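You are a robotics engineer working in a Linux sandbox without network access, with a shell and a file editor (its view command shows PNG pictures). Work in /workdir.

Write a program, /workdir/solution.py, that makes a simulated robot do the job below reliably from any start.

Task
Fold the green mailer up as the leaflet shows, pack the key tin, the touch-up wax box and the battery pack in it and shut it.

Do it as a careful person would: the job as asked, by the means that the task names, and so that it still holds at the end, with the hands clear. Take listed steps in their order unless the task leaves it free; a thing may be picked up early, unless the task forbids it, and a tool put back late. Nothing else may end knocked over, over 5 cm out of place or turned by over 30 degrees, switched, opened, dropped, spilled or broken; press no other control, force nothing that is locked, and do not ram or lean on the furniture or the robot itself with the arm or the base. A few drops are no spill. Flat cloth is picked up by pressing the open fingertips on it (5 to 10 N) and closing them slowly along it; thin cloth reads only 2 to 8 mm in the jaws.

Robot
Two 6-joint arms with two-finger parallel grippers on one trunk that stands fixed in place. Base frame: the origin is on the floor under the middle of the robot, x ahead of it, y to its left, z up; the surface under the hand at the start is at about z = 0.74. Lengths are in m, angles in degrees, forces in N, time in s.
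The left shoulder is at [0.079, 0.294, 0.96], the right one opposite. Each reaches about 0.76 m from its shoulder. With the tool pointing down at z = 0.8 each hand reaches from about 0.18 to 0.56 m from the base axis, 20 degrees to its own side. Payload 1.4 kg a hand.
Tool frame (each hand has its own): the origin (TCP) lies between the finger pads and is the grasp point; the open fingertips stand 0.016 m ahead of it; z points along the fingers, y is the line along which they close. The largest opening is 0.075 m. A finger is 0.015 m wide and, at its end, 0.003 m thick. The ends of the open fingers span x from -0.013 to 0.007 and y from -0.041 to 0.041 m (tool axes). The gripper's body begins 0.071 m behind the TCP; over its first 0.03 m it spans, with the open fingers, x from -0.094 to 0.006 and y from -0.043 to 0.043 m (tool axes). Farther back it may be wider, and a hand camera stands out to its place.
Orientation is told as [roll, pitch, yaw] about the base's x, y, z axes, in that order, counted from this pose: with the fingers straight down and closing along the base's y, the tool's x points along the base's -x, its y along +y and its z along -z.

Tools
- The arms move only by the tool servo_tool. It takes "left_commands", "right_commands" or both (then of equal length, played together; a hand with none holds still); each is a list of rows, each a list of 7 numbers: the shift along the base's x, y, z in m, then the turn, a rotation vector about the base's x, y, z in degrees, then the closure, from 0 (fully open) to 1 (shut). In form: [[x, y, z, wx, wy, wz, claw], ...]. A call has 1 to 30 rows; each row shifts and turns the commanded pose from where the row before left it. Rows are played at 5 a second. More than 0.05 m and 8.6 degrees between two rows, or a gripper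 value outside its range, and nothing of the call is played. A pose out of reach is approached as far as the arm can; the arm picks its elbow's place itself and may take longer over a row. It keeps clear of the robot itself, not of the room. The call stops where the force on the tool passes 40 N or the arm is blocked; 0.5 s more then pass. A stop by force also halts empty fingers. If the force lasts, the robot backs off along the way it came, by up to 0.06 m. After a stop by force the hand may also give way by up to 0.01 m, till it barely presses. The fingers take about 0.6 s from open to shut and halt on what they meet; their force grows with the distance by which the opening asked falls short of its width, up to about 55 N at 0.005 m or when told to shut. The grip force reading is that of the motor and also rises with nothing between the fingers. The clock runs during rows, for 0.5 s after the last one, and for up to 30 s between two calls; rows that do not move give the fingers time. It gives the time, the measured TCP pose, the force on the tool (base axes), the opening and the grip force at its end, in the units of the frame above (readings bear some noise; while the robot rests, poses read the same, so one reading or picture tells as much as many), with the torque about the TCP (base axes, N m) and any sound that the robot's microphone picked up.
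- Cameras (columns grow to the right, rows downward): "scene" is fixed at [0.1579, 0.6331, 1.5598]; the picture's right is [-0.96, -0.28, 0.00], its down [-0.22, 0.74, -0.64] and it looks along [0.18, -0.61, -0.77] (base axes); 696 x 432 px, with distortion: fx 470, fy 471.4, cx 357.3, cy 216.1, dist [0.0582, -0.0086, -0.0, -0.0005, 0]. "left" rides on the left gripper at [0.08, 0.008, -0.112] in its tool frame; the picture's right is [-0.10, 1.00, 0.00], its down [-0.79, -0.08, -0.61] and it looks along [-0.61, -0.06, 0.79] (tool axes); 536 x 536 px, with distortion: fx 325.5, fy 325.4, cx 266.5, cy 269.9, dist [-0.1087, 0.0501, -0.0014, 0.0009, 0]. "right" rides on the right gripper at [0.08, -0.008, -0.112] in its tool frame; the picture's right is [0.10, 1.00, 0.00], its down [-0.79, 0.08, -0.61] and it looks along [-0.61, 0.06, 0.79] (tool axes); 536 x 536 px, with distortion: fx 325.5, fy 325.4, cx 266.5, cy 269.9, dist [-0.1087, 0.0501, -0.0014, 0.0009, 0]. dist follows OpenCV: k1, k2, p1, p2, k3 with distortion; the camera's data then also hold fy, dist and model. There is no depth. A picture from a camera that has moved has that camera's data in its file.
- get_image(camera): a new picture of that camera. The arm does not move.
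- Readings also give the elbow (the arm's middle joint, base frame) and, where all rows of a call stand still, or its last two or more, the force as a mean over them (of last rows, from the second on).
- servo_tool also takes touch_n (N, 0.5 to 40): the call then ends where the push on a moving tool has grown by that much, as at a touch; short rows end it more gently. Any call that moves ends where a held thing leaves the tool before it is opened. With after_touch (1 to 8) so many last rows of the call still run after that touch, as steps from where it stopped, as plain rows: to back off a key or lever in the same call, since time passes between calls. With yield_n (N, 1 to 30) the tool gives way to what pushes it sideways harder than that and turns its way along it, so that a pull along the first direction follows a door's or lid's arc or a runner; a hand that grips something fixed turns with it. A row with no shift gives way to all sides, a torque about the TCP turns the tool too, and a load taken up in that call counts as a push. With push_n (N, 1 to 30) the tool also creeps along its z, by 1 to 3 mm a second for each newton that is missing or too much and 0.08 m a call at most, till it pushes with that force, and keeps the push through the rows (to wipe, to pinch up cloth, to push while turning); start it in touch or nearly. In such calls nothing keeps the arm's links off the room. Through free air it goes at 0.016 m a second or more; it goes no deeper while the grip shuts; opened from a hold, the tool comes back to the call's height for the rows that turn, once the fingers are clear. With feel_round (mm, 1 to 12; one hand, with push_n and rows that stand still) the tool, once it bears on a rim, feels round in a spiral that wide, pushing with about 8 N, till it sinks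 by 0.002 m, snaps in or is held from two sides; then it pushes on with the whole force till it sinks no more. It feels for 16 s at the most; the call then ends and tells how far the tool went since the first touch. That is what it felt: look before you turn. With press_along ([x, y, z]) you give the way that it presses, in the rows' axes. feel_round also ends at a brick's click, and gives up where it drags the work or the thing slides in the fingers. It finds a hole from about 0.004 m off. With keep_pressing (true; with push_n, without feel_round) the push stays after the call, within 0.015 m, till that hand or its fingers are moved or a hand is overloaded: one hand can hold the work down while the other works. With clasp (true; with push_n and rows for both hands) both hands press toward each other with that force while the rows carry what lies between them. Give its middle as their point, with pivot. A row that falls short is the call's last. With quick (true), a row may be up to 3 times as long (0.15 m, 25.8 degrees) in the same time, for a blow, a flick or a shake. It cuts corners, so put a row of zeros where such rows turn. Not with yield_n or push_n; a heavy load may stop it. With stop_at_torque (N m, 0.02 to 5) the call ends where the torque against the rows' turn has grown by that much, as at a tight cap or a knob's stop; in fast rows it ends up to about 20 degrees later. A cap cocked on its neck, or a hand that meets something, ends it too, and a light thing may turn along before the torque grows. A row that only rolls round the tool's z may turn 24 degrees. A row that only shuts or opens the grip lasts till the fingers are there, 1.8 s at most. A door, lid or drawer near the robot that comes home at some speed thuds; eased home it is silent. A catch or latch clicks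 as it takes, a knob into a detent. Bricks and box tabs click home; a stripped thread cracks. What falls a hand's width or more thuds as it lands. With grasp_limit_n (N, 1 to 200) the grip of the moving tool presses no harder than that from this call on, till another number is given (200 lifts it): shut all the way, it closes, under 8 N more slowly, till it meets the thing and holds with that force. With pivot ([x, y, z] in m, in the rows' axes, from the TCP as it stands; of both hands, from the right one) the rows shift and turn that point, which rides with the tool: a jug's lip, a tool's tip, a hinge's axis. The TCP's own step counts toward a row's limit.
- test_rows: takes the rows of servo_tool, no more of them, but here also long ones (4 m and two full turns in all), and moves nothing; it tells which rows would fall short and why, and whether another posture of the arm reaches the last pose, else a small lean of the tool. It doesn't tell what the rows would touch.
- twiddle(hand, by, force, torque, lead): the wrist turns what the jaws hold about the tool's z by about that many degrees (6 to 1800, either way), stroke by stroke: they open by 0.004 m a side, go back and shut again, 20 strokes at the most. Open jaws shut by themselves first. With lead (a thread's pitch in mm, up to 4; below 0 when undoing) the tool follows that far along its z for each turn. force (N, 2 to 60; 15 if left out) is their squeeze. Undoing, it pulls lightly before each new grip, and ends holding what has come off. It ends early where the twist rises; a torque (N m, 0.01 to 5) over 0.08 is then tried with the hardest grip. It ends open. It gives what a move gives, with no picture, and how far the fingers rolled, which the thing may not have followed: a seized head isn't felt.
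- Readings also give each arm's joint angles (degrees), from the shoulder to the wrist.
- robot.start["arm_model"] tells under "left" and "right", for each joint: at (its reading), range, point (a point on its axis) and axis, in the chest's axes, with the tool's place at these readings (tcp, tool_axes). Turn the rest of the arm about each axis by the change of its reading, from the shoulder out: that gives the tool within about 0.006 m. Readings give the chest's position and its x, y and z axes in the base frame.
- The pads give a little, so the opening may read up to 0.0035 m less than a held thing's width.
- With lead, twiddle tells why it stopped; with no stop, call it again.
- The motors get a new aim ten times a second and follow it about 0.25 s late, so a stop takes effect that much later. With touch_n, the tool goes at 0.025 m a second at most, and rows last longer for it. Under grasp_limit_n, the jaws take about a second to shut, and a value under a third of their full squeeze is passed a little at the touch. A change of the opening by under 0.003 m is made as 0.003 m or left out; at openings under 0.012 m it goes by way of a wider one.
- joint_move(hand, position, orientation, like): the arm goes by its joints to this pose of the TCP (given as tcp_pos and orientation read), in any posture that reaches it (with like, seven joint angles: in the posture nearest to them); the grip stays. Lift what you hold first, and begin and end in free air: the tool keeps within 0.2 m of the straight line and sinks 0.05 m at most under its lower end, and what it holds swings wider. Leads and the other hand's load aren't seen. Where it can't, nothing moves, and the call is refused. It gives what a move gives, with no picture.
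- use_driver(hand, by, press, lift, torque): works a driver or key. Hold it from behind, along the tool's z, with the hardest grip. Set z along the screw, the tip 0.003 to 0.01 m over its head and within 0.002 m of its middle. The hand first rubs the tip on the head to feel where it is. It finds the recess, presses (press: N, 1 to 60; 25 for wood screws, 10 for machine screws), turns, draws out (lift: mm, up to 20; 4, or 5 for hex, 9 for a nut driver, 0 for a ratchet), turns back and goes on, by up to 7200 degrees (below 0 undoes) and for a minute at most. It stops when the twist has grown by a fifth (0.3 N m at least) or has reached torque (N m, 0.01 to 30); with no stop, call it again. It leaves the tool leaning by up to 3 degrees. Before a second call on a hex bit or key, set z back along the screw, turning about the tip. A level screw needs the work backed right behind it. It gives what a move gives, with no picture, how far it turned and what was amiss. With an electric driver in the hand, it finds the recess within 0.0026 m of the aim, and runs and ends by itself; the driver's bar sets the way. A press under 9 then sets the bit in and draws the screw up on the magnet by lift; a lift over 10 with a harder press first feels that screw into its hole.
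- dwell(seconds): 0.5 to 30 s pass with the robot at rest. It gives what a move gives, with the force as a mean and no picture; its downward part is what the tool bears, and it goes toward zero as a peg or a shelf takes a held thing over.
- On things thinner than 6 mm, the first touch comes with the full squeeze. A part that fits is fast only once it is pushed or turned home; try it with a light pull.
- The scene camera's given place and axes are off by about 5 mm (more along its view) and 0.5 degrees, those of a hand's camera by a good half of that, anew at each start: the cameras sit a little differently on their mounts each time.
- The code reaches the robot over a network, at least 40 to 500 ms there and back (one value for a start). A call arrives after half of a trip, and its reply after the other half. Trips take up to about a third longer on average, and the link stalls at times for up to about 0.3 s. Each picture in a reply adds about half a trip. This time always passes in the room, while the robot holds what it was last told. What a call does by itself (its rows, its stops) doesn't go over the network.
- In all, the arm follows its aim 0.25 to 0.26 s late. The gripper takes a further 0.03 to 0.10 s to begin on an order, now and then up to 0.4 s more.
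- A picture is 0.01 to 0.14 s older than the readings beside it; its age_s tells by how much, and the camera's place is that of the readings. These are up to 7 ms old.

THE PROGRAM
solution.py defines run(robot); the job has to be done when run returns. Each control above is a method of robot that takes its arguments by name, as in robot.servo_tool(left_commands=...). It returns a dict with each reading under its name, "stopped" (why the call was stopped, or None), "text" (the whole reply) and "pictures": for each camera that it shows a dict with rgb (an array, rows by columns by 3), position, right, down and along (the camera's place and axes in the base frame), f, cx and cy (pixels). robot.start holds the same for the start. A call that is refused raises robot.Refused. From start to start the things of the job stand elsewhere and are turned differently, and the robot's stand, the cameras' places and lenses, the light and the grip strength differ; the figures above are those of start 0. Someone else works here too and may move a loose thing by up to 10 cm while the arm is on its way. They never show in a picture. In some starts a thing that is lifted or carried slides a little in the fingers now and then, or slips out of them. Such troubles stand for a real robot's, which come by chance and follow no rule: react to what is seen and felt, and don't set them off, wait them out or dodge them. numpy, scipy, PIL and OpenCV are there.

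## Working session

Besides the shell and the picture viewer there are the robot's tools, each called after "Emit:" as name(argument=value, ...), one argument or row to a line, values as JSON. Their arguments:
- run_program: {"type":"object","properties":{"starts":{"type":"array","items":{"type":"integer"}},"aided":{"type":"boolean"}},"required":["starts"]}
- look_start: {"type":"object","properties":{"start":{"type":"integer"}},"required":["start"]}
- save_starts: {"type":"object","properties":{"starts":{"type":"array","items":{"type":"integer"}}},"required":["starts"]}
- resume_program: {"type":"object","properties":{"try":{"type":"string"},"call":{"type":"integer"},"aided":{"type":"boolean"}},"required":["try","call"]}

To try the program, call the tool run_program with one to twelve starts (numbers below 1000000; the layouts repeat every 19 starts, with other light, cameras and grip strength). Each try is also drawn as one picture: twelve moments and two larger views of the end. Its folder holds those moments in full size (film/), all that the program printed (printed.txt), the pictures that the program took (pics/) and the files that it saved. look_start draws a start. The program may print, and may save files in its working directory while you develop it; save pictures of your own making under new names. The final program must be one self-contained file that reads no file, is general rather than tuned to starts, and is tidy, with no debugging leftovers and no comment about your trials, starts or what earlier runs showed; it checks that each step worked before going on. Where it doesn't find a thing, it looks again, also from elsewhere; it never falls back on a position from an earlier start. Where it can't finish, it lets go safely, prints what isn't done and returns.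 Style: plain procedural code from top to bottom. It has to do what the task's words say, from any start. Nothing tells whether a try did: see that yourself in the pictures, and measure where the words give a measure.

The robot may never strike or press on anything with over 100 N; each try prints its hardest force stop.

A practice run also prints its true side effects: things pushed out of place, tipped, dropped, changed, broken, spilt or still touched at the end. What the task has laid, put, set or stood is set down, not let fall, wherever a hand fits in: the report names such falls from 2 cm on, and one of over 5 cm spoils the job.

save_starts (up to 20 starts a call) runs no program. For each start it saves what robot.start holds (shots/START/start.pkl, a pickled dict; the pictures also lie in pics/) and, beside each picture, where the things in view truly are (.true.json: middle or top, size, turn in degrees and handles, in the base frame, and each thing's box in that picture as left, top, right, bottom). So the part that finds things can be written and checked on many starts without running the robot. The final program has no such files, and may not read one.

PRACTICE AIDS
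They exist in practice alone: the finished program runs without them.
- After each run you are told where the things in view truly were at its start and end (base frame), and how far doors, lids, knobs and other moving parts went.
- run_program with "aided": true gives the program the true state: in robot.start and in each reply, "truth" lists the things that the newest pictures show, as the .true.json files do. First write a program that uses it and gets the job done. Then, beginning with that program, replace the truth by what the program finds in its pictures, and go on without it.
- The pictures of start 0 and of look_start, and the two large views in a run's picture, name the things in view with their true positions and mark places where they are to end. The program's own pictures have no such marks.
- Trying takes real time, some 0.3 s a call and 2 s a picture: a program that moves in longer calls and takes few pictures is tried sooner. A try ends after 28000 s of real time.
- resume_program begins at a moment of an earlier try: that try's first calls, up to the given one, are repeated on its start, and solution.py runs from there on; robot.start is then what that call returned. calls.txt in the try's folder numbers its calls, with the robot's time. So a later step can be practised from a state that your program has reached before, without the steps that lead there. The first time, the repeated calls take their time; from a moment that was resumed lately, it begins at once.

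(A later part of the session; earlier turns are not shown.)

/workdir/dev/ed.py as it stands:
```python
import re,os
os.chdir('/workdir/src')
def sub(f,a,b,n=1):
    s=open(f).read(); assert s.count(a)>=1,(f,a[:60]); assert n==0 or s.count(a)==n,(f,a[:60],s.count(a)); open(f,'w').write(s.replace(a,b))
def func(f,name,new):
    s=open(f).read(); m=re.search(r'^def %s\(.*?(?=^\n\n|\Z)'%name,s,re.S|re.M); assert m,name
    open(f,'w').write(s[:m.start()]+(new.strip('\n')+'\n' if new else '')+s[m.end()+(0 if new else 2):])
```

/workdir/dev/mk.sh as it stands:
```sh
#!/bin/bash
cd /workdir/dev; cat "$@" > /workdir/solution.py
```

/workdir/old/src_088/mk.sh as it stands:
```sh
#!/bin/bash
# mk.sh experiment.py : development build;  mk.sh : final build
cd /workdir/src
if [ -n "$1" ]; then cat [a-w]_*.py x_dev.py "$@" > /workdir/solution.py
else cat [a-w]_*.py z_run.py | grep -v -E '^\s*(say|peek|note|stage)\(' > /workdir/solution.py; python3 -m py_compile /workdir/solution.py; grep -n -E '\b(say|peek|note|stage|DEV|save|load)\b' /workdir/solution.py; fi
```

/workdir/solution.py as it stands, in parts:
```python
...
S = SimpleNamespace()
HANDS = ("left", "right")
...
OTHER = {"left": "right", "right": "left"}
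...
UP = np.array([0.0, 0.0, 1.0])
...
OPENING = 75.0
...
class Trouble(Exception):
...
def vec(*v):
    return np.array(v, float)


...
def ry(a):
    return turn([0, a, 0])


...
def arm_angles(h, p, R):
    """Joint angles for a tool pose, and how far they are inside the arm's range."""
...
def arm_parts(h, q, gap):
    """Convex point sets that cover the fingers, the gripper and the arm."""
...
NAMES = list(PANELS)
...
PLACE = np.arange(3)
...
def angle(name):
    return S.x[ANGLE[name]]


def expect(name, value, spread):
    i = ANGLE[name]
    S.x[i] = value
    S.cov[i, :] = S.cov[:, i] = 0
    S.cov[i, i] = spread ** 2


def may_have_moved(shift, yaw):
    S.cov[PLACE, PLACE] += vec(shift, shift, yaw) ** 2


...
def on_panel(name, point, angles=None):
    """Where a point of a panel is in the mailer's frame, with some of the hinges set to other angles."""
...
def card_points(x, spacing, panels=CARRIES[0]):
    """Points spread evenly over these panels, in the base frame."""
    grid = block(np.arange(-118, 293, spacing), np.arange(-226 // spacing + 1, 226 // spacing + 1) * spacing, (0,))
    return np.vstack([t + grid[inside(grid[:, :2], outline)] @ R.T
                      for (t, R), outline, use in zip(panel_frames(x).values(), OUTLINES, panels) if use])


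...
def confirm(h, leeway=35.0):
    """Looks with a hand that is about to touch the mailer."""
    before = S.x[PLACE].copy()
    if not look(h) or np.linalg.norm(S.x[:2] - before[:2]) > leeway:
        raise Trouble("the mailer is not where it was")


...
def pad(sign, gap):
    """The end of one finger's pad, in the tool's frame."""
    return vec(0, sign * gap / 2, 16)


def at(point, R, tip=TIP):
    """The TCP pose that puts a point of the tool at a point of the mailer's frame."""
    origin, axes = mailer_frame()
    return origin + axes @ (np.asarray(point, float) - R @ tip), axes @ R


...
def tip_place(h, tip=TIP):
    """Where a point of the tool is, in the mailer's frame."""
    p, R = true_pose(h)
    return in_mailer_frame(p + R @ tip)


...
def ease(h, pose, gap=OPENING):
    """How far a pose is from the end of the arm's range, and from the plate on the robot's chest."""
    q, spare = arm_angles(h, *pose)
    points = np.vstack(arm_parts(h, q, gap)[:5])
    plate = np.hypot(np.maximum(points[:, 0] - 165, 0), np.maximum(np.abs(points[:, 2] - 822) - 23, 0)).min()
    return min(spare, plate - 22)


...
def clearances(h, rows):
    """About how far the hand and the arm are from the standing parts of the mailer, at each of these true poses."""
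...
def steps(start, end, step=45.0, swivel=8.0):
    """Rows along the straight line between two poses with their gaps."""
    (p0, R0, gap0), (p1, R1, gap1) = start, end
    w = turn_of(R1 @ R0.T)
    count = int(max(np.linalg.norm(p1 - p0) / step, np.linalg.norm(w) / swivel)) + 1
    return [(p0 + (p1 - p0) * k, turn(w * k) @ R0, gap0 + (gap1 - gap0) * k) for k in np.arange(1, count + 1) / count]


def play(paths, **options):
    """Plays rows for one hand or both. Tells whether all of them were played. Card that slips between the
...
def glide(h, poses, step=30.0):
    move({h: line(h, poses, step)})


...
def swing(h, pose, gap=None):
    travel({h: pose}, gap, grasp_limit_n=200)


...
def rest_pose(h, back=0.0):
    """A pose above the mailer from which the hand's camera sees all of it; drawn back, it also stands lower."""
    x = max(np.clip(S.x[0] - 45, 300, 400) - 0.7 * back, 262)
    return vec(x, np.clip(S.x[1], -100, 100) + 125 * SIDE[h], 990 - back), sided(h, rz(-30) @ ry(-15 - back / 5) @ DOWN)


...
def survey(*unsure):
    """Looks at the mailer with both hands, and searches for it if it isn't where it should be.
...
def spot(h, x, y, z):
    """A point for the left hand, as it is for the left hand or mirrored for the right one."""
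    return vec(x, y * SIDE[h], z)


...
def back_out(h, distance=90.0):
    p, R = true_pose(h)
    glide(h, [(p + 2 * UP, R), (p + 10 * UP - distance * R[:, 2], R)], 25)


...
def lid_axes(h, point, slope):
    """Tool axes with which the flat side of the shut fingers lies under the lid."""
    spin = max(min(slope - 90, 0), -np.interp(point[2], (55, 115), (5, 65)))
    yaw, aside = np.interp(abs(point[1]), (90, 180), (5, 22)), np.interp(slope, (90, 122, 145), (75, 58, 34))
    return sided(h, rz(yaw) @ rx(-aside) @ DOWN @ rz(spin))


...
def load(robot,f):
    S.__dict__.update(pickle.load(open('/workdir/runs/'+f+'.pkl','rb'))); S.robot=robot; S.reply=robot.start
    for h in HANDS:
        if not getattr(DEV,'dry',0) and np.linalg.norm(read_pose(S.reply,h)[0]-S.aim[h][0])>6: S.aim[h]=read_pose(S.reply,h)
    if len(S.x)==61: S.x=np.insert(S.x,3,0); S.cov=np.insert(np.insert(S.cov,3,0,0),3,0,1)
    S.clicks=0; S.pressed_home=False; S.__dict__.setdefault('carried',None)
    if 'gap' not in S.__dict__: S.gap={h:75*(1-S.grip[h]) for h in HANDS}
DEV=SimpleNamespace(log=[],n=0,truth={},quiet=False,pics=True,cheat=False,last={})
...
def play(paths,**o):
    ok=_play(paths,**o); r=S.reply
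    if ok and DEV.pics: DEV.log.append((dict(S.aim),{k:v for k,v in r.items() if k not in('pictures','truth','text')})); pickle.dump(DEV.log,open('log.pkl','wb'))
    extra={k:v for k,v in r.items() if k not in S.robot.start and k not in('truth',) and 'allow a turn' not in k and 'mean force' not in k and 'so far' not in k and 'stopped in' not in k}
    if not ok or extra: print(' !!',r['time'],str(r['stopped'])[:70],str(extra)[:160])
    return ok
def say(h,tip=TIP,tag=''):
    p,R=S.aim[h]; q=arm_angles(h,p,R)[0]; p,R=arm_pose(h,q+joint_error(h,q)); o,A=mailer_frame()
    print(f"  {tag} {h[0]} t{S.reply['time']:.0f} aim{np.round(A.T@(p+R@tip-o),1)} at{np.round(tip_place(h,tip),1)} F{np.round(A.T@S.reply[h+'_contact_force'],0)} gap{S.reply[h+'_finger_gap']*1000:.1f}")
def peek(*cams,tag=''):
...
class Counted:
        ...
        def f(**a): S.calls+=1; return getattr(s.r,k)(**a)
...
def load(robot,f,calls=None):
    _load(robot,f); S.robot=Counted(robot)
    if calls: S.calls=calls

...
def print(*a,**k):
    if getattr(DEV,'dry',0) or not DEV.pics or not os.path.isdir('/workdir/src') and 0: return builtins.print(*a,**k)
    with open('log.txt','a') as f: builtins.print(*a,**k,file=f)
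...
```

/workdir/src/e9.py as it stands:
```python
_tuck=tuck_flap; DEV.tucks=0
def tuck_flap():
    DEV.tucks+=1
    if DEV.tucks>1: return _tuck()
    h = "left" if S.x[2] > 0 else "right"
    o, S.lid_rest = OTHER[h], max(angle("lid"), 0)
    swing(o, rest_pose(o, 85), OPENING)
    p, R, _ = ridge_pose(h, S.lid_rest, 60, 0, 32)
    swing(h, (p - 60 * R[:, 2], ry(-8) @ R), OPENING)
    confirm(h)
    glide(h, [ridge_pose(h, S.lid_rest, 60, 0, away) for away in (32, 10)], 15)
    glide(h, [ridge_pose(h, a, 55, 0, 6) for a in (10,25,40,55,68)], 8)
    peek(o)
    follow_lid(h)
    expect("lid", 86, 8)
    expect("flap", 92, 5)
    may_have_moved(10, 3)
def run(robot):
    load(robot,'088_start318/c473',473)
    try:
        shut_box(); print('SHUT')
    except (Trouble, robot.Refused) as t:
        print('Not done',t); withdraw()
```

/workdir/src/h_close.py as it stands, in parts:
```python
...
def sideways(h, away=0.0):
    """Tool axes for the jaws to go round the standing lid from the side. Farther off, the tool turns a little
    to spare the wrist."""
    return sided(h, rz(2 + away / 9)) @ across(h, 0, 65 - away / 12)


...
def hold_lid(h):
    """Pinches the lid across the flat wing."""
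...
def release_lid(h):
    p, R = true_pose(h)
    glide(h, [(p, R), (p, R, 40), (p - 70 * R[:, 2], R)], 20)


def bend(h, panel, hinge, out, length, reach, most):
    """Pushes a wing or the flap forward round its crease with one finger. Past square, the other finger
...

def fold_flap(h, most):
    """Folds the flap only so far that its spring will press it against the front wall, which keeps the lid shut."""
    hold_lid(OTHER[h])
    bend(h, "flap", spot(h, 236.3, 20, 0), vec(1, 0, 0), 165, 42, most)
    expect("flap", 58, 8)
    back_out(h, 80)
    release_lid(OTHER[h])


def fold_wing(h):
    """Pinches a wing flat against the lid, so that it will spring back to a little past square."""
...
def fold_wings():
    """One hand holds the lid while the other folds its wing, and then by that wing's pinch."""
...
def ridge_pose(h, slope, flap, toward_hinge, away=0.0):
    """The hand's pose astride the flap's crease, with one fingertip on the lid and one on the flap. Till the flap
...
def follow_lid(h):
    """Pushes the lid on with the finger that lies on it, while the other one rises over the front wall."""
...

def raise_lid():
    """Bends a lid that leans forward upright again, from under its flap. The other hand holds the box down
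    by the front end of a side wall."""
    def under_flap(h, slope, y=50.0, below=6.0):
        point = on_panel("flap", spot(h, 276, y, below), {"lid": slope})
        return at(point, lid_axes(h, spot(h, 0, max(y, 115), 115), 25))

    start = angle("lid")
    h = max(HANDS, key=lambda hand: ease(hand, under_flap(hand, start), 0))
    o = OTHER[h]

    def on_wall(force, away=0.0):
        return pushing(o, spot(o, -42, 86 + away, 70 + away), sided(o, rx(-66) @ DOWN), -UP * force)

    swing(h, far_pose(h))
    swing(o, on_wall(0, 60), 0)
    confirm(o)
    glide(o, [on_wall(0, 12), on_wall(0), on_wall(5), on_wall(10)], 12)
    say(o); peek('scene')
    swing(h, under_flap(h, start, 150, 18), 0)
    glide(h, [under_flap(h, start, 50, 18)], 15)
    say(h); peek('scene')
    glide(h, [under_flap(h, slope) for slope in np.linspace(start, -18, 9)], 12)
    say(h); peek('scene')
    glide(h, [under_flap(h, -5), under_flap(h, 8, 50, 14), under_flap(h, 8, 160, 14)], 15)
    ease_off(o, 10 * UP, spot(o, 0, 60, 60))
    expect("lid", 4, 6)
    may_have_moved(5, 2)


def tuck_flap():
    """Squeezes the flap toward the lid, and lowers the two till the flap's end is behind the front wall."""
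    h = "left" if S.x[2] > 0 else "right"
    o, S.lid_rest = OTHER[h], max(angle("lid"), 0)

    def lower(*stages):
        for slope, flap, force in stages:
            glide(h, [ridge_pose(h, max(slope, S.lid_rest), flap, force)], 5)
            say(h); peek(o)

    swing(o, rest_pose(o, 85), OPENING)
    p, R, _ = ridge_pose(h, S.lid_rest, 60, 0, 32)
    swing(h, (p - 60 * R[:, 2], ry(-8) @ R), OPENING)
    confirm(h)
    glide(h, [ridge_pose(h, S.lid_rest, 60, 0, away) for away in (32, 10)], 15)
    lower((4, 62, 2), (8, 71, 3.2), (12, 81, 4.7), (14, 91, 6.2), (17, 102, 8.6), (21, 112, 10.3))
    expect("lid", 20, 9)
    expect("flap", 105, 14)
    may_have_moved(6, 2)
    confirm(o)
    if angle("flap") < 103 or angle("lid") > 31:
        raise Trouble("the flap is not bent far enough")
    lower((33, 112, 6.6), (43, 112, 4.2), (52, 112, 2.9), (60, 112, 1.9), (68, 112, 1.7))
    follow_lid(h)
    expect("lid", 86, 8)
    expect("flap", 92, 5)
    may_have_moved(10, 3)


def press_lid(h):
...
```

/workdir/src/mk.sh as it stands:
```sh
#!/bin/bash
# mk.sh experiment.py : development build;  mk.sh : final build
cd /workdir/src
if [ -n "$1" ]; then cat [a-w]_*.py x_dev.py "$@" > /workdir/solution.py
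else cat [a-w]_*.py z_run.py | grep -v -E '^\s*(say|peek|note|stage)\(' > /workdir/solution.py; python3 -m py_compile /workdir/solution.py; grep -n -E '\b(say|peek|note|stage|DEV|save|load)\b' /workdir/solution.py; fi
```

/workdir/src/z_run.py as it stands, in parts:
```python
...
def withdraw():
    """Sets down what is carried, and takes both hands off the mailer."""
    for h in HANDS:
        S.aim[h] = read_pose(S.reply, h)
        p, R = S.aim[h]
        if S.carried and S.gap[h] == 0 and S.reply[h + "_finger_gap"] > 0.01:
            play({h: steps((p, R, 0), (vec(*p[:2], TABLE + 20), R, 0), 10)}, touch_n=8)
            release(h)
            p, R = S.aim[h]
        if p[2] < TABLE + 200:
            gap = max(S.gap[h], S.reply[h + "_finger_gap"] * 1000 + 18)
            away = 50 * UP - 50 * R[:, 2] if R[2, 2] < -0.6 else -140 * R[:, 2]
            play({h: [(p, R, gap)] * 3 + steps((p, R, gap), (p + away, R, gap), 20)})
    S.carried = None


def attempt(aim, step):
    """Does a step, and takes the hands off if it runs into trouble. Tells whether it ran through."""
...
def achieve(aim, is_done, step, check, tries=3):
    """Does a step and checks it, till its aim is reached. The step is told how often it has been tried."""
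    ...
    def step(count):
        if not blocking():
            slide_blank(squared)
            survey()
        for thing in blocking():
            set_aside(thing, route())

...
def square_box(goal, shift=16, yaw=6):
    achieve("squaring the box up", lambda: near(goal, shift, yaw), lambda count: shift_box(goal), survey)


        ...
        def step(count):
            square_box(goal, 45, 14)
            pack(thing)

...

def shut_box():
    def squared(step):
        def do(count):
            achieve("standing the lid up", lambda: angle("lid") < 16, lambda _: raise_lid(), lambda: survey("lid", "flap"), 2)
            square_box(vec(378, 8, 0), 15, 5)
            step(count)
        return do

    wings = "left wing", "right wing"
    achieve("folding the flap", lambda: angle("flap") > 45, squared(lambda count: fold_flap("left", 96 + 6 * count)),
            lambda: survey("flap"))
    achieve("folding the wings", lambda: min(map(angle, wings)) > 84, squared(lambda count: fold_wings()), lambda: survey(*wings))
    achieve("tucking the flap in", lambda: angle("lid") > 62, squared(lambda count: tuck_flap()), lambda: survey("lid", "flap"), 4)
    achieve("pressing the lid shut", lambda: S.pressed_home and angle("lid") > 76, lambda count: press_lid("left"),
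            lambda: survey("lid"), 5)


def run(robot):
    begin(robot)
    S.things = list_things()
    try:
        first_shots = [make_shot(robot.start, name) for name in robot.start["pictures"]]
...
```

```bash
cd /workdir/src; python3 - <<'E'
import sys; sys.path.insert(0,'/workdir/dev')
from ed import *
sub('h_close.py','lid_axes(h, spot(h, 0, max(y, 115), 115), 25))','lid_axes(h, spot(h, 0, max(y, 115), 115), 47))')
func('h_close.py','fold_flap','''def fold_flap(h, most):
    """Folds the flap only so far that its spring will press it against the front wall, which keeps the lid shut."""
    o = OTHER[h]
    hold_on, release_hold = (fold_wing, release_wing) if angle(o + " wing") > 60 else (hold_lid, release_lid)
    hold_on(o)
    bend(h, "flap", spot(h, 236.3, 20, 0), vec(1, 0, 0), 165, 42, most)
    expect("flap", 58, 8)
    back_out(h, 80)
    release_hold(o)
''')
func('z_run.py','shut_box','''def shut_box():
    goal, wings = vec(378, 8, 0), ("left wing", "right wing")

    def squared(step):
        def do(count):
            square_box(goal, 15, 5)
            step(count)
        return do

    def tuck(count):
        achieve("standing the lid up", lambda: angle("lid") < 16, lambda _: raise_lid(), lambda: survey("lid", "flap"))
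        achieve("folding the flap", lambda: angle("flap") > 52, squared(lambda again: fold_flap("left", 96 + 4 * again)),
                lambda: survey("flap"))
        achieve("folding the wings", lambda: min(map(angle, wings)) > 84, squared(lambda _: fold_wings()), lambda: survey(*wings))
        square_box(goal, 15, 5)
        tuck_flap()

    achieve("tucking the flap in", lambda: angle("lid") > 62, tuck, lambda: survey("lid", "flap"))
    achieve("pressing the lid shut", lambda: S.pressed_home and angle("lid") > 72, lambda count: press_lid("left"),
            lambda: survey("lid"), 5)
''')
sub('z_run.py','''            play({h: [(p, R, gap)] * 3 + steps((p, R, gap), (p + away, R, gap), 20)})''','''            lifted = p + 12 * UP
            play({h: [(p, R, gap)] * 3 + [(lifted, R, gap)] * 2 + steps((lifted, R, gap), (lifted + away, R, gap), 20)})''')
E
./mk.sh z_run.py
cat > /tmp/rl.py <<'E'
import sys,pickle; sys.path.insert(0,'/workdir')
import os; os.chdir('/tmp')
import solution as s
from solution import *
DEV.dry=1
S.__dict__.update(pickle.load(open('/workdir/runs/088_start318/c473.pkl','rb')))
for h in HANDS:
  o=OTHER[h]
  for pl in ((370,8,0),(417,4,1),(360,30,7),(410,-15,7),(410,35,-7)):
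    S.x[PLACE]=pl; expect('flap',50,1); expect('lid',49,1)
    def under(slope, y=50.0, below=6.0):
        point = on_panel("flap", spot(h, 276, y, below), {"lid": slope})
        return at(point, lid_axes(h, spot(h, 0, max(y,115), 115), 47))
    def e(hh,f):
        p=f(); return f"{ease(hh,p,0):.0f}/{clearances(hh,[(*p,0)])[0]:.0f}"
    out=[e(h,lambda:under(49,150,18)),e(h,lambda:under(49,100,18)),e(h,lambda:under(49,50,18))]
    for a in (49,30,10,-18):
        expect('lid',a,1); out.append(e(h,lambda:under(a)))
    print(h,pl,*out)
S.x[PLACE]=378,8,0; expect('lid',4,1); expect('flap',46,1)
# flap bending with folded wings: clearance to the wing alone
h='left'; R=sideways(h)
for a in (26,46,60,80,96):
    hinge,out,reach=spot(h,236.3,20,0),vec(1,0,0),42
    pt=on_panel('flap',hinge+reach*out-4*UP,{'flap':a}); p,RR=at(pt,R,pad(-1,58))
    card=card_points(S.x,4,np.array([n=='left wing' for n in NAMES]))
    hulls=[ConvexHull(part).equations for part in arm_parts(h,arm_angles(h,p,RR)[0],58)[:7]]
    print(a,[int((card@f[:,:3].T+f[:,3]).max(1).min()) for f in hulls])
E
python3 /tmp/rl.py; grep -h -B1 'DONE folding the flap' ../runs/08[58]*/log.txt | grep -o 'flap=[0-9/]*' | tr '\n' ' '
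```

```text
left (370, 8, 0) 14/58 17/14 17/-0 17/-3 19/-3 21/-5 21/-4
left (417, 4, 1) 16/58 18/14 17/-0 17/-3 18/-3 20/-5 22/-4
left (360, 30, 7) 12/58 12/14 4/-0 7/-3 13/-3 15/-5 19/-4
left (410, -15, 7) 15/58 14/14 5/-0 5/-3 7/-3 9/-5 12/-4
left (410, 35, -7) 14/58 13/14 14/-0 14/-3 15/-3 15/-5 15/-4
right (370, 8, 0) 16/59 19/17 13/-0 13/-6 15/-6 17/-5 20/-5
right (417, 4, 1) 15/59 17/17 19/-0 19/-6 20/-6 22/-5 21/-5
right (360, 30, 7) 14/59 16/17 19/-0 19/-6 21/-6 22/-5 21/-5
right (410, -15, 7) 13/59 13/17 16/-0 16/-6 16/-6 16/-5 16/-5
right (410, 35, -7) 10/59 9/17 3/-0 2/-6 4/-6 6/-5 9/-5
26 [66, 66, 66, 84, 84, 125, 133]
46 [58, 58, 58, 73, 81, 121, 133]
60 [51, 51, 51, 70, 78, 118, 129]
80 [38, 39, 38, 64, 72, 111, 122]
96 [28, 31, 28, 59, 67, 104, 113]
flap=58 flap=59 flap=59 flap=56 flap=57 flap=57 flap=56 flap=56 flap=60/58 flap=57 flap=60 flap=60 flap=60 flap=58 flap=59 flap=54 flap=59 flap=59 flap=58 flap=58 
```

```bash
cd /workdir/src; ./mk.sh z_run.py e9.py
```

```text
(no output)
```

Emit:
resume_program(
  try="088_start318",
  call=473,
  aided=true,
)

```text
start 318: the program ran to its end; ended at 937 s after 132 calls; force stops 0; side effects: none; picture: runs/092_start318/film.png
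truly, at the start (base frame, m): green mailer middle [0.418, 0.091, 0.741], turned -86.0 degrees; key tin middle [0.619, 0.364, 0.748], turned -122.0 degrees; green mailer inside top [0.422, 0.092, 0.743], turned -86.0 degrees; touch-up wax box middle [0.583, -0.168, 0.748], turned 126.0 degrees; battery pack middle [0.332, -0.145, 0.749], turned -42.0 degrees; green mailer left front ear middle [0.32, 0.206, 0.741], turned to -0.0 degrees (shut 90.0, open 0.0); green mailer right front ear middle [0.338, -0.036, 0.741], turned to -0.0 degrees (shut 90.0, open 0.0); green mailer left outer wall middle [0.409, 0.221, 0.741], turned to -0.0 degrees (shut 90.0, open 0.0); green mailer left wall top middle [0.406, 0.256, 0.741], turned to 0.0 degrees (shut 90.0, open 0.0); green mailer left inner wall middle [0.404, 0.29, 0.741], turned to 0.0 degrees (shut 90.0, open 0.0); green mailer right inner wall middle [0.433, -0.107, 0.741], turned to 0.0 degrees (shut 90.0, open 0.0); green mailer right wall top middle [0.43, -0.073, 0.741], turned to 0.0 degrees (shut 90.0, open 0.0); green mailer front wall middle [0.328, 0.085, 0.741], turned to 0.0 degrees (shut 90.0, open 0.0); green mailer right outer wall middle [0.428, -0.038, 0.741], turned to -0.0 degrees (shut 90.0, open 0.0); green mailer left back ear middle [0.498, 0.219, 0.741], turned to 0.0 degrees (shut 90.0, open 0.0); green mailer back wall middle [0.509, 0.098, 0.741], turned to -0.0 degrees (shut 90.0, open 0.0)
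truly, at the end (base frame, m): green mailer middle [0.511, -0.186, 0.741], turned -49.0 degrees; key tin middle [0.473, -0.142, 0.751], turned -140.0 degrees; green mailer inside top [0.514, -0.183, 0.743], turned -49.0 degrees; touch-up wax box middle [0.548, -0.225, 0.751], turned 37.0 degrees; battery pack middle [0.516, -0.181, 0.752], turned 40.0 degrees; green mailer tuck flap middle [0.508, -0.189, 0.92], turned to 58.0 degrees (shut 90.0, open 0.0); green mailer left lid wing middle [0.471, -0.112, 0.853], turned to 102.3 degrees (shut 90.0, open 0.0); green mailer lid middle [0.542, -0.159, 0.859], turned to 17.3 degrees (shut 90.0, open 0.0); green mailer left wall top middle [0.449, -0.114, 0.805], turned to 87.7 degrees (shut 90.0, open 0.0); green mailer right lid wing middle [0.58, -0.237, 0.853], turned to 98.0 degrees (shut 90.0, open 0.0); green mailer front wall middle [0.467, -0.225, 0.773], turned to 90.6 degrees (shut 90.0, open 0.0); green mailer left inner wall middle [0.451, -0.117, 0.774], turned to 91.7 degrees (shut 90.0, open 0.0); green mailer left outer wall middle [0.446, -0.112, 0.773], turned to 89.6 degrees (shut 90.0, open 0.0); green mailer right wall top middle [0.574, -0.258, 0.805], turned to 79.2 degrees (shut 90.0, open 0.0); green mailer right front ear middle [0.549, -0.279, 0.771], turned to 89.5 degrees (shut 90.0, open 0.0); green mailer back wall middle [0.555, -0.148, 0.773], turned to 90.6 degrees (shut 90.0, open 0.0)
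truly, parts that move: green mailer left front ear turns from 90 (shut) to 0 (open) degrees: -0 at the start, -0 to 89.5 on the way, 89.5 at the end; green mailer right front ear turns from 90 (shut) to 0 (open) degrees: -0 at the start, -0 to 89.5 on the way, 89.5 at the end; green mailer left outer wall turns from 90 (shut) to 0 (open) degrees: -0 at the start, -0 to 89.6 on the way, 89.6 at the end; green mailer left wall top turns from 90 (shut) to 0 (open) degrees: 0 at the start, 0 to 88.7 on the way, 87.7 at the end; green mailer left inner wall turns from 90 (shut) to 0 (open) degrees: 0 at the start, 0 to 91.7 on the way, 91.7 at the end; green mailer right inner wall turns from 90 (shut) to 0 (open) degrees: 0 at the start, 0 to 100 on the way, 100 at the end; green mailer right wall top turns from 90 (shut) to 0 (open) degrees: 0 at the start, 0 to 80 on the way, 79.2 at the end; green mailer front wall turns from 90 (shut) to 0 (open) degrees: 0 at the start, 0 to 90.9 on the way, 90.6 at the end
```

```bash
cd /workdir; cut -c1-150 runs/092_start318/log.txt
```

```text
== DONE standing the lid up t 717.9 call 473
== DONE folding the flap t 717.9 call 473
== DONE folding the wings t 717.9 call 473
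== DONE squaring the box up t 717.9 call 473
 #1 l t721 91/115 d[ 3 -1 -1] box[379  12   1] T[387 20 2] Ltop=96/89 Rfe=84/90 Rtop=96/80 Rinn=90/99
  TRUE  back=91 front=89 Lwin=103 Lout=90 Ltop=89 lid=63 Rfe=90 Rinn=99 Rwin=99 Rtop=80 flap=73 x=368 y=19
   l t731 aim[-47.9   6.7  72.3] at[-47.8   2.9  73.4] F[-5.  1.  4.] gap56.7
  TRUE  lid=83 flap=65 x=370
   l t732 aim[-55.    9.3  68.6] at[-49.2   2.   73.4] F[-5.  4.  9.] gap63.4
  TRUE  lid=86 Rout=90 flap=49
   l t734 aim[-60.   11.4  63.9] at[-51.7   0.6  74.7] F[-7.  7. 19.] gap74.1
  TRUE  flap=41 x=373
 #2 lrlr t739 811/995 d[7 4 0] box[368   7  -1] T[374 18 0] lid=49 flap=47 Ltop=95/88 Rtop=95/80 Rinn=91/99
 #3 r t748 210/255 d[ 2 -1  1] box[368   7  -1] T[374 18 0] Rtop=98/80 Rinn=88/99
   r t751 aim[-39.9 -93.1  50.5] at[-40.5 -88.8  66.1] F[-1. -1. 10.] gap0.0
  TRUE  Linn=91 lid=50 flap=47
   l t757 aim[-67.9  50.  113.8] at[-70.2  50.4 111.7] F[-0.  2.  1.] gap0.0
  TRUE  
   l t761 aim[ 64.1  50.  205.1] at[ 63.5  49.7 201. ] F[-6. -1.  0.] gap0.0
  TRUE  back=89 lid=-12 Rbe=90 flap=42 x=375 y=17
 #4 lrlr t772 797/1026 d[-4 -1 -2] box[370   8  -2] T[375 17 -1] lid=5 flap=46/44 Ltop=95/88 Rtop=98/80 Rinn=88/99
== DONE standing the lid up t 771.9 call 510
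== DONE squaring the box up t 771.9 call 510
 #5 r t778 124/143 d[-1  5  1] box[372   4  -2] T[375 17 -1] Lfe=84/90 Ltop=95/88 Rtop=98/80 Rinn=89/99
   r t782 aim[ 67.  -58.1 119.9] at[ 67.1 -59.6 120.8] F[ 3. -1.  0.] gap33.8
  TRUE  lid=6 Rwin=116 flap=45 x=386 y=29 yaw=6
   r t786 aim[ 55.2 -61.2 108.1] at[ 56.5 -62.2 108.7] F[-2.  0.  0.] gap0.0
  TRUE  lid=15 Rwin=99 x=382 y=37
 #6 l t788 24/59 d[  6 -49  -4] box[372  40   7] T[382 37 6] lid=5/15 Ltop=95/88 Rfe=84/90 Rtop=98/80 Rinn=89/100
folding the flap: the mailer is not where it was
 #7 lrlr t798 686/918 d[-9 11  0] box[378  27   4] T[382 37 6] lid=12/15 flap=30/45 Ltop=96/88 Rfe=84/90 Rtop=98/80 Rinn=89/100
 #8 l t809 0/51 FAIL d[0 0 0] box[378  27   4] T[374 -22 17] lid=12/23 flap=30/52 Ltop=96/88 Rtop=98/80 Rinn=89/100
squaring the box up: the mailer is not where it was
 #9 lr t815 240/311 d[47 59 -2] box[372 -35  15] T[376 -24 17] lid=15/17 flap=30/53 Ltop=96/88 Rfe=84/90 Rtop=98/80 Rinn=89/100
 #10 l t821 0/51 FAIL d[0 0 0] box[372 -35  15] T[401 -66 22] lid=15/40 flap=30/61 Ltop=96/88 Rfe=84/90 Rtop=98/80
squaring the box up: the mailer is not where it was
 #11 lr t827 273/367 d[ 7 52 -2] box[395 -82  21] T[404 -70 22] flap=30/58 Ltop=97/88 Rfe=84/90 Rtop=98/80 Rinn=89/100
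 #12 l t833 2/57 FAIL d[0 0 0] box[395 -82  21] T[435 -108 28] lid=17/38 flap=30/66 Ltop=97/88 Rfe=84/90 Rtop=98/80
squaring the box up: the mailer is not where it was
 #13 lr t839 227/334 d[ 2 49 -3] box[ 428 -122   27] T[439 -111 29] flap=30/58 Ltop=97/88 Rfe=84/90 Rtop=98/80 Rinn=89/100
folding the flap: squaring the box up
 #14 lrlr t844 555/764 d[-2  0 -5] box[ 431 -124   27] T[439 -111 29] flap=57 Ltop=97/88 Rfe=84/90 Rtop=97/80 Rinn=89/100
== DONE folding the flap t 843.8 call 554
== DONE folding the wings t 843.8 call 554
 #15 l t853 3/78 FAIL d[0 0 0] box[ 431 -124   27] T[470 -145 33] lid=18/42 flap=57/62 Ltop=97/88 Rfe=84/90 Rtop=97/80
squaring the box up: the mailer is not where it was
 #16 lr t860 273/364 d[ 7 45 -1] box[ 463 -163   33] T[472 -148 34] Ltop=97/88 Rfe=84/90 Rtop=96/79 Rinn=89/100
 #17 l t866 0/54 FAIL d[0 0 0] box[ 463 -163   33] T[507 -183 40] lid=20/39 flap=56/62 Ltop=97/88 Rfe=84/90 Rtop=96/79
squaring the box up: the mailer is not where it was
 !! 869.8 None {'left hand out of reach, approached as far as the arm can': "row 10 (row 10: the arm can't take that pose from this posture; short by 
 #18 lr t872 301/364 d[17 46  0] box[ 501 -201   39] T[511 -186 41] Ltop=97/88 Rfe=84/90 Rtop=96/79
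squaring the box up: a place is out of the right hand's reach
 #19 lr t883 297/352 d[-1 -2  0] box[ 501 -200   40] T[511 -186 41] Ltop=96/88 Rfe=84/90 Rtop=96/79
tucking the flap in: squaring the box up
 #20 lrlr t887 450/579 d[0 1 0] box[ 502 -202   39] T[511 -186 41] lid=21/17 flap=57 Lfe=84/90 Ltop=98/88 Rfe=84/90 Rtop=96/79 Rinn=89/100
standing the lid up: a place is out of the right hand's reach
 #21 lrlr t901 446/574 d[ 0 -2  0] box[ 502 -201   39] T[511 -186 41] lid=21/17 flap=57 Lfe=85/90 Ltop=99/88 Linn=86/92 Rfe=84/90 Rtop=96/79
standing the lid up: a place is out of the right hand's reach
 #22 lrlr t915 438/544 d[ 1 -3  0] box[ 501 -200   39] T[511 -186 41] lid=20/17 flap=57 Lfe=85/90 Ltop=100/88 Linn=85/92 Rfe=84/90 Rtop=96/79
standing the lid up: a place is out of the right hand's reach
 #23 lrlr t930 428/549 d[-1  1  0] box[ 502 -202   39] T[511 -186 41] lid=21/17 flap=57 Lfe=86/90 Ltop=100/88 Linn=85/92 Rfe=84/90 Rtop=96/79
tucking the flap in: standing the lid up
 #24 lrlr t937 444/571 d[ 1 -2  0] box[ 502 -202   39] T[511 -186 41] lid=20/17 flap=57 Lfe=85/90 Ltop=103/88 Linn=82/92 Rfe=84/90 Rtop=95/79
Not done tucking the flap in
```

```bash
cd /workdir; python3 - <<'E'
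import re,glob
for d in sorted(sum((glob.glob('runs/'+a+'*') for a in ('077','079','083','084','085','088','089')),[])):
    try: L=open(d+'/log.txt').read().splitlines()
    except: continue
    rows=[];st={}
    for i,l in enumerate(L):
        if l.startswith('  TRUE'):
            st.update({k:int(v) for k,v in re.findall(r'(\w+)=(-?\d+)',l)})
            if rows: rows[-1].append((st.get('lid'),st.get('flap')))
        m=re.match(r'\s+([lr]) t\d+ aim\[(.*?)\] at\[(.*?)\] F\[(.*?)\] gap(\S+)',l)
        if m: rows.append([[float(v) for v in m[k].split()] for k in (2,3,4)]+[float(m[5])])
    for i,r in enumerate(rows):
        a=r[0]
        if -36<a[0]<-26 and 72<a[2]<79 and abs(a[1])<12 and 44<r[3]<54:
            print(d[5:].replace('_start',' '),' | '.join(f"x{q[1][0]:.0f} z{q[1][2]:.0f} F{q[2][2]:.0f} g{q[3]:.0f} {q[4][0]}/{q[4][1]}" for q in rows[i-2:i+1] if len(q)>4)); break
E
sed -n 499,512p runs/088_start318/calls.txt; ls runs/088_start318/o07[2-5].pkl; grep -n "def confirm" -A22 src/c_vision.py
```

```text
079 217 x-22 z104 F-1 g49 63/70 | x-28 z92 F-2 g49 70/70 | x-32 z78 F0 g49 78/67
079 218 x-16 z107 F3 g50 49/114 | x-23 z94 F4 g50 59/114 | x-26 z82 F5 g50 68/114
079 221 x-15 z113 F3 g50 45/115 | x-22 z96 F3 g48 60/109 | x-27 z83 F6 g48 70/106
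079 223 x-14 z109 F5 g48 50/115 | x-20 z94 F3 g48 63/112 | x-24 z82 F2 g48 71/110
083 217 x-15 z112 F8 g51 45/115 | x-20 z98 F2 g48 59/110 | x-24 z87 F1 g48 67/110
085 138 x-15 z111 F4 g50 46/115 | x-22 z99 F4 g50 56/115 | x-27 z84 F4 g50 68/109
085 142 x-16 z108 F5 g50 48/115 | x-24 z93 F4 g50 61/115 | x-24 z80 F3 g50 70/113
085 156 x-16 z106 F6 g48 51/115 | x-22 z93 F3 g48 61/115 | x-26 z81 F5 g48 69/113
085 159 x-16 z110 F6 g51 46/115 | x-22 z97 F5 g51 56/115 | x-26 z86 F7 g50 64/115
085 161 x-17 z109 F4 g51 47/115 | x-24 z96 F5 g50 57/115 | x-27 z83 F4 g48 70/104
085 165 x-15 z109 F8 g51 47/115 | x-20 z96 F4 g50 57/115 | x-25 z83 F0 g49 70/103
085 213 x-15 z110 F4 g51 46/115 | x-22 z98 F4 g50 56/115 | x-28 z83 F5 g50 70/103
085 218 x-16 z111 F6 g51 45/115 | x-24 z98 F2 g50 59/107 | x-29 z84 F4 g49 69/103
085 222 x-16 z106 F8 g50 50/115 | x-21 z94 F5 g50 58/115 | x-24 z82 F1 g50 71/103
085 223 x-14 z106 F4 g51 51/115 | x-20 z93 F4 g50 61/115 | x-24 z81 F3 g50 70/115
088 309 x-15 z111 F4 g50 46/115 | x-22 z99 F6 g50 55/115 | x-26 z88 F4 g50 63/115
088 311 x-16 z111 F10 g51 45/115 | x-21 z98 F4 g50 56/115 | x-25 z85 F4 g49 67/112
088 312 x-17 z111 F7 g50 44/115 | x-24 z97 F4 g50 60/106 | x-29 z83 F3 g50 70/103
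088 313 x-17 z111 F6 g51 47/115 | x-23 z96 F5 g48 62/108 | x-28 z84 F5 g48 71/105
088 314 x-16 z110 F4 g52 47/115 | x-23 z98 F5 g51 57/115 | x-27 z87 F6 g50 64/115
088 315 x-15 z114 F6 g50 44/114 | x-22 z102 F5 g50 56/114 | x-27 z89 F4 g50 64/114
088 316 x-16 z110 F2 g50 48/115 | x-24 z96 F-0 g50 59/115 | x-28 z86 F3 g50 67/113
088 317 x-15 z112 F6 g50 46/115 | x-21 z100 F6 g50 54/115 | x-25 z86 F5 g49 68/104
088 318 x-15 z106 F1 g50 56/104 | x-21 z98 F10 g50 60/104 | x-20 z94 F14 g50 60/107
088 321 x-15 z107 F7 g50 49/115 | x-21 z95 F4 g50 58/115 | x-26 z84 F-0 g49 68/110
089 318 x-13 z108 F2 g48 54/106 | x-21 z96 F1 g48 63/104 | x-25 z84 F3 g48 70/103
499 744.5 s servo_tool
500 744.6 s get_image
501 745.8 s servo_tool
502 745.9 s get_image
503 747.9 s servo_tool
504 747.9 s get_image
505 749.1 s servo_tool
506 749.2 s get_image
507 750.2 s servo_tool
508 750.3 s get_image
509 752.1 s servo_tool
510 754.3 s servo_tool
511 754.4 s get_image
512 754.6 s get_image
runs/088_start318/o072.pkl
runs/088_start318/o073.pkl
runs/088_start318/o074.pkl
runs/088_start318/o075.pkl
255:def confirm(h, leeway=35.0):
256-    """Looks with a hand that is about to touch the mailer."""
257-    before = S.x[PLACE].copy()
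258-    if not look(h) or np.linalg.norm(S.x[:2] - before[:2]) > leeway:
259-        raise Trouble("the mailer is not where it was")
260-
261-
262-def correct(J, miss, spread):
263-    gain = S.cov @ J.T @ np.linalg.inv(J @ S.cov @ J.T + np.eye(len(miss)) * spread ** 2)
264-    S.x, S.cov = S.x + gain @ miss, S.cov - gain @ J @ S.cov
```

```bash
cd /workdir/src; mkdir -p ../old/src_092; cp *.py ../old/src_092/; python3 - <<'E'
import sys,re; sys.path.insert(0,'/workdir/dev')
from ed import *
t=open('h_close.py').read()
a=t.index('def raise_lid'); b=t.index('def tuck_flap'); open('h_close.py','w').write(t[:a]+t[b:])
func('h_close.py','fold_flap','''def fold_flap(h, most):
    """Folds the flap only so far that its spring will press it against the front wall, which keeps the lid shut."""
    hold_lid(OTHER[h])
    bend(h, "flap", spot(h, 236.3, 20, 0), vec(1, 0, 0), 165, 42, most)
    expect("flap", 58, 8)
    back_out(h, 80)
    release_lid(OTHER[h])
''')
func('h_close.py','tuck_flap','''def lower_ridge(h, *stages):
    for slope, flap, force in stages:
        glide(h, [ridge_pose(h, slope, flap, force)], 5)
        say(h); peek(OTHER[h])


def enter_flap(h):
    """Lowers the squeezed flap behind the front wall. If the hand stays high, the flap's end has landed on
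    that wall; it is then lifted off and squeezed harder."""
    lower_ridge(h, (52, 112, 2.9), (60, 112, 1.9), (68, 112, 1.7))
    for flap in (120, 127):
        if tip_place(h)[2] > 90.5:
            S.lid_rest = max(S.lid_rest, 25)
            lower_ridge(h, (54, flap - 8, 3), (44, flap - 8, 5), (44, flap, 5), (52, flap, 3.5), (60, flap, 2.5), (68, flap, 2))
    if tip_place(h)[2] > 90.5:
        expect("lid", 28, 10)
        expect("flap", 60, 8)
        raise Trouble("the flap does not get behind the front wall")


def tuck_flap():
    """Squeezes the flap toward the lid, and lowers the two till the flap's end is behind the front wall."""
    h = "left" if S.x[2] > 0 else "right"
    o, S.lid_rest = OTHER[h], max(angle("lid"), 0)
    slopes = np.maximum((4, 8, 12, 14, 17, 21, 33, 43), S.lid_rest + vec(0, 2, 4, 6, 8, 10, 14, 18))
    stages = list(zip(slopes, (62, 71, 81, 91, 102, 112, 112, 112), (2, 3.2, 4.7, 6.2, 8.6, 10.3, 6.6, 4.2)))
    swing(o, rest_pose(o, 85), OPENING)
    p, R, _ = ridge_pose(h, S.lid_rest, 60, 0, 32)
    swing(h, (p - 60 * R[:, 2], ry(-8) @ R), OPENING)
    confirm(h)
    glide(h, [ridge_pose(h, S.lid_rest, 60, 0, away) for away in (32, 10)], 15)
    lower_ridge(h, *stages[:6])
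    expect("lid", slopes[5] - 1, 9)
    expect("flap", 105, 14)
    may_have_moved(6, 2)
    confirm(o)
    if angle("flap") < 103 or angle("lid") > slopes[5] + 10:
        raise Trouble("the flap is not bent far enough")
    lower_ridge(h, *stages[6:])
    enter_flap(h)
    follow_lid(h)
    expect("lid", 86, 8)
    expect("flap", 92, 5)
    may_have_moved(10, 3)
''')
func('z_run.py','shut_box','''def shut_box():
    def squared(step):
        """The flap of a lid that leans forward would be in the way of the hand that slides the box."""
        def do(count):
            if angle("lid") < 11:
                square_box(vec(378, 8, 0), 15, 5)
            step(count)
        return do

    wings = "left wing", "right wing"
    achieve("folding the flap", lambda: angle("flap") > 52, squared(lambda count: fold_flap("left", 96 + 4 * count)),
            lambda: survey("flap"))
    achieve("folding the wings", lambda: min(map(angle, wings)) > 84, squared(lambda count: fold_wings()), lambda: survey(*wings))
    achieve("tucking the flap in", lambda: angle("lid") > 62, squared(lambda count: tuck_flap()), lambda: survey("lid", "flap"), 4)
    achieve("pressing the lid shut", lambda: S.pressed_home and angle("lid") > 72, lambda count: press_lid("left"),
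            lambda: survey("lid"), 5)
''')
E
cat > e9.py <<'E'
def run(robot):
    load(robot,'088_start318/c473',501)
    x0=pickle.load(open('/workdir/runs/088_start318/o074.pkl','rb'))
    S.x,S.cov,S.seen_at=x0[0],x0[1],x0[2]
    expect('lid',60,5); expect('flap',107,5); S.lid_rest=5
    log=pickle.load(open('/workdir/runs/088_start318/log.pkl','rb'))
    aims=[a for a,r in log if abs(r['time']-745.8)<0.15][0]; S.aim.update(aims); S.gap={'left':48.3,'right':75.}
    h='left'; say(h)
    global lower_ridge
    real=lower_ridge; first=[1]
    def lower_ridge(h,*st):
        if first: first.pop(); return
        real(h,*st)
    def rest():
        enter_flap(h); follow_lid(h); expect("lid", 86, 8); expect("flap", 92, 5); may_have_moved(10, 3)
    try:
        attempt('tuck',rest); survey('lid','flap')
        shut_box(); print('SHUT')
    except (Trouble, robot.Refused) as t:
        print('Not done',t); withdraw()
E
./mk.sh z_run.py e9.py; python3 -m py_compile ../solution.py; grep -h -o "lid=[0-9/-]*" <(grep -h -B2 -E 'DONE folding the (wings|flap)' ../runs/08[58]*/log.txt) | tr '\n' ' '
```

```text
lid=2 lid=-0 
```

Emit:
resume_program(
  try="088_start318",
  call=501,
  aided=true,
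)

```text
start 318: the program ran to its end; ended at 894 s after 152 calls; force stops 0; side effects: none; picture: runs/093_start318/film.png
truly, at the start (base frame, m): green mailer middle [0.418, 0.091, 0.741], turned -86.0 degrees; key tin middle [0.619, 0.364, 0.748], turned -122.0 degrees; green mailer inside top [0.422, 0.092, 0.743], turned -86.0 degrees; touch-up wax box middle [0.583, -0.168, 0.748], turned 126.0 degrees; battery pack middle [0.332, -0.145, 0.749], turned -42.0 degrees; green mailer left front ear middle [0.32, 0.206, 0.741], turned to -0.0 degrees (shut 90.0, open 0.0); green mailer right front ear middle [0.338, -0.036, 0.741], turned to -0.0 degrees (shut 90.0, open 0.0); green mailer left outer wall middle [0.409, 0.221, 0.741], turned to -0.0 degrees (shut 90.0, open 0.0); green mailer left wall top middle [0.406, 0.256, 0.741], turned to 0.0 degrees (shut 90.0, open 0.0); green mailer left inner wall middle [0.404, 0.29, 0.741], turned to 0.0 degrees (shut 90.0, open 0.0); green mailer right inner wall middle [0.433, -0.107, 0.741], turned to 0.0 degrees (shut 90.0, open 0.0); green mailer right wall top middle [0.43, -0.073, 0.741], turned to 0.0 degrees (shut 90.0, open 0.0); green mailer front wall middle [0.328, 0.085, 0.741], turned to 0.0 degrees (shut 90.0, open 0.0); green mailer right outer wall middle [0.428, -0.038, 0.741], turned to -0.0 degrees (shut 90.0, open 0.0); green mailer left back ear middle [0.498, 0.219, 0.741], turned to 0.0 degrees (shut 90.0, open 0.0); green mailer back wall middle [0.509, 0.098, 0.741], turned to -0.0 degrees (shut 90.0, open 0.0)
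truly, at the end (base frame, m): green mailer middle [0.613, 0.032, 0.741], turned -87.0 degrees; key tin middle [0.61, 0.076, 0.751], turned -175.0 degrees; green mailer inside top [0.617, 0.032, 0.743], turned -87.0 degrees; touch-up wax box middle [0.62, -0.023, 0.751], turned 2.0 degrees; battery pack middle [0.617, 0.027, 0.752], turned 6.0 degrees; green mailer tuck flap middle [0.555, 0.028, 0.857], turned to 68.1 degrees (shut 90.0, open 0.0); green mailer left lid wing middle [0.606, 0.113, 0.82], turned to 102.6 degrees (shut 90.0, open 0.0); green mailer right lid wing middle [0.615, -0.052, 0.82], turned to 98.5 degrees (shut 90.0, open 0.0); green mailer left wall top middle [0.607, 0.127, 0.805], turned to 87.8 degrees (shut 90.0, open 0.0); green mailer right wall top middle [0.619, -0.063, 0.805], turned to 79.2 degrees (shut 90.0, open 0.0); green mailer front wall middle [0.554, 0.028, 0.773], turned to 90.7 degrees (shut 90.0, open 0.0); green mailer lid middle [0.624, 0.033, 0.838], turned to 52.8 degrees (shut 90.0, open 0.0); green mailer left outer wall middle [0.607, 0.13, 0.773], turned to 89.6 degrees (shut 90.0, open 0.0); green mailer left inner wall middle [0.607, 0.123, 0.774], turned to 91.6 degrees (shut 90.0, open 0.0); green mailer right inner wall middle [0.619, -0.059, 0.775], turned to 100.0 degrees (shut 90.0, open 0.0); green mailer right outer wall middle [0.619, -0.066, 0.773], turned to 89.7 degrees (shut 90.0, open 0.0)
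truly, parts that move: green mailer left front ear turns from 90 (shut) to 0 (open) degrees: -0 at the start, -0 to 89.5 on the way, 89.5 at the end; green mailer right front ear turns from 90 (shut) to 0 (open) degrees: -0 at the start, -0 to 89.5 on the way, 89.5 at the end; green mailer left outer wall turns from 90 (shut) to 0 (open) degrees: -0 at the start, -0 to 89.6 on the way, 89.6 at the end; green mailer left wall top turns from 90 (shut) to 0 (open) degrees: 0 at the start, 0 to 88.7 on the way, 87.8 at the end; green mailer left inner wall turns from 90 (shut) to 0 (open) degrees: 0 at the start, 0 to 91.6 on the way, 91.6 at the end; green mailer right inner wall turns from 90 (shut) to 0 (open) degrees: 0 at the start, 0 to 100 on the way, 100 at the end; green mailer right wall top turns from 90 (shut) to 0 (open) degrees: 0 at the start, 0 to 80 on the way, 79.2 at the end; green mailer front wall turns from 90 (shut) to 0 (open) degrees: 0 at the start, 0 to 91.2 on the way, 90.7 at the end
```

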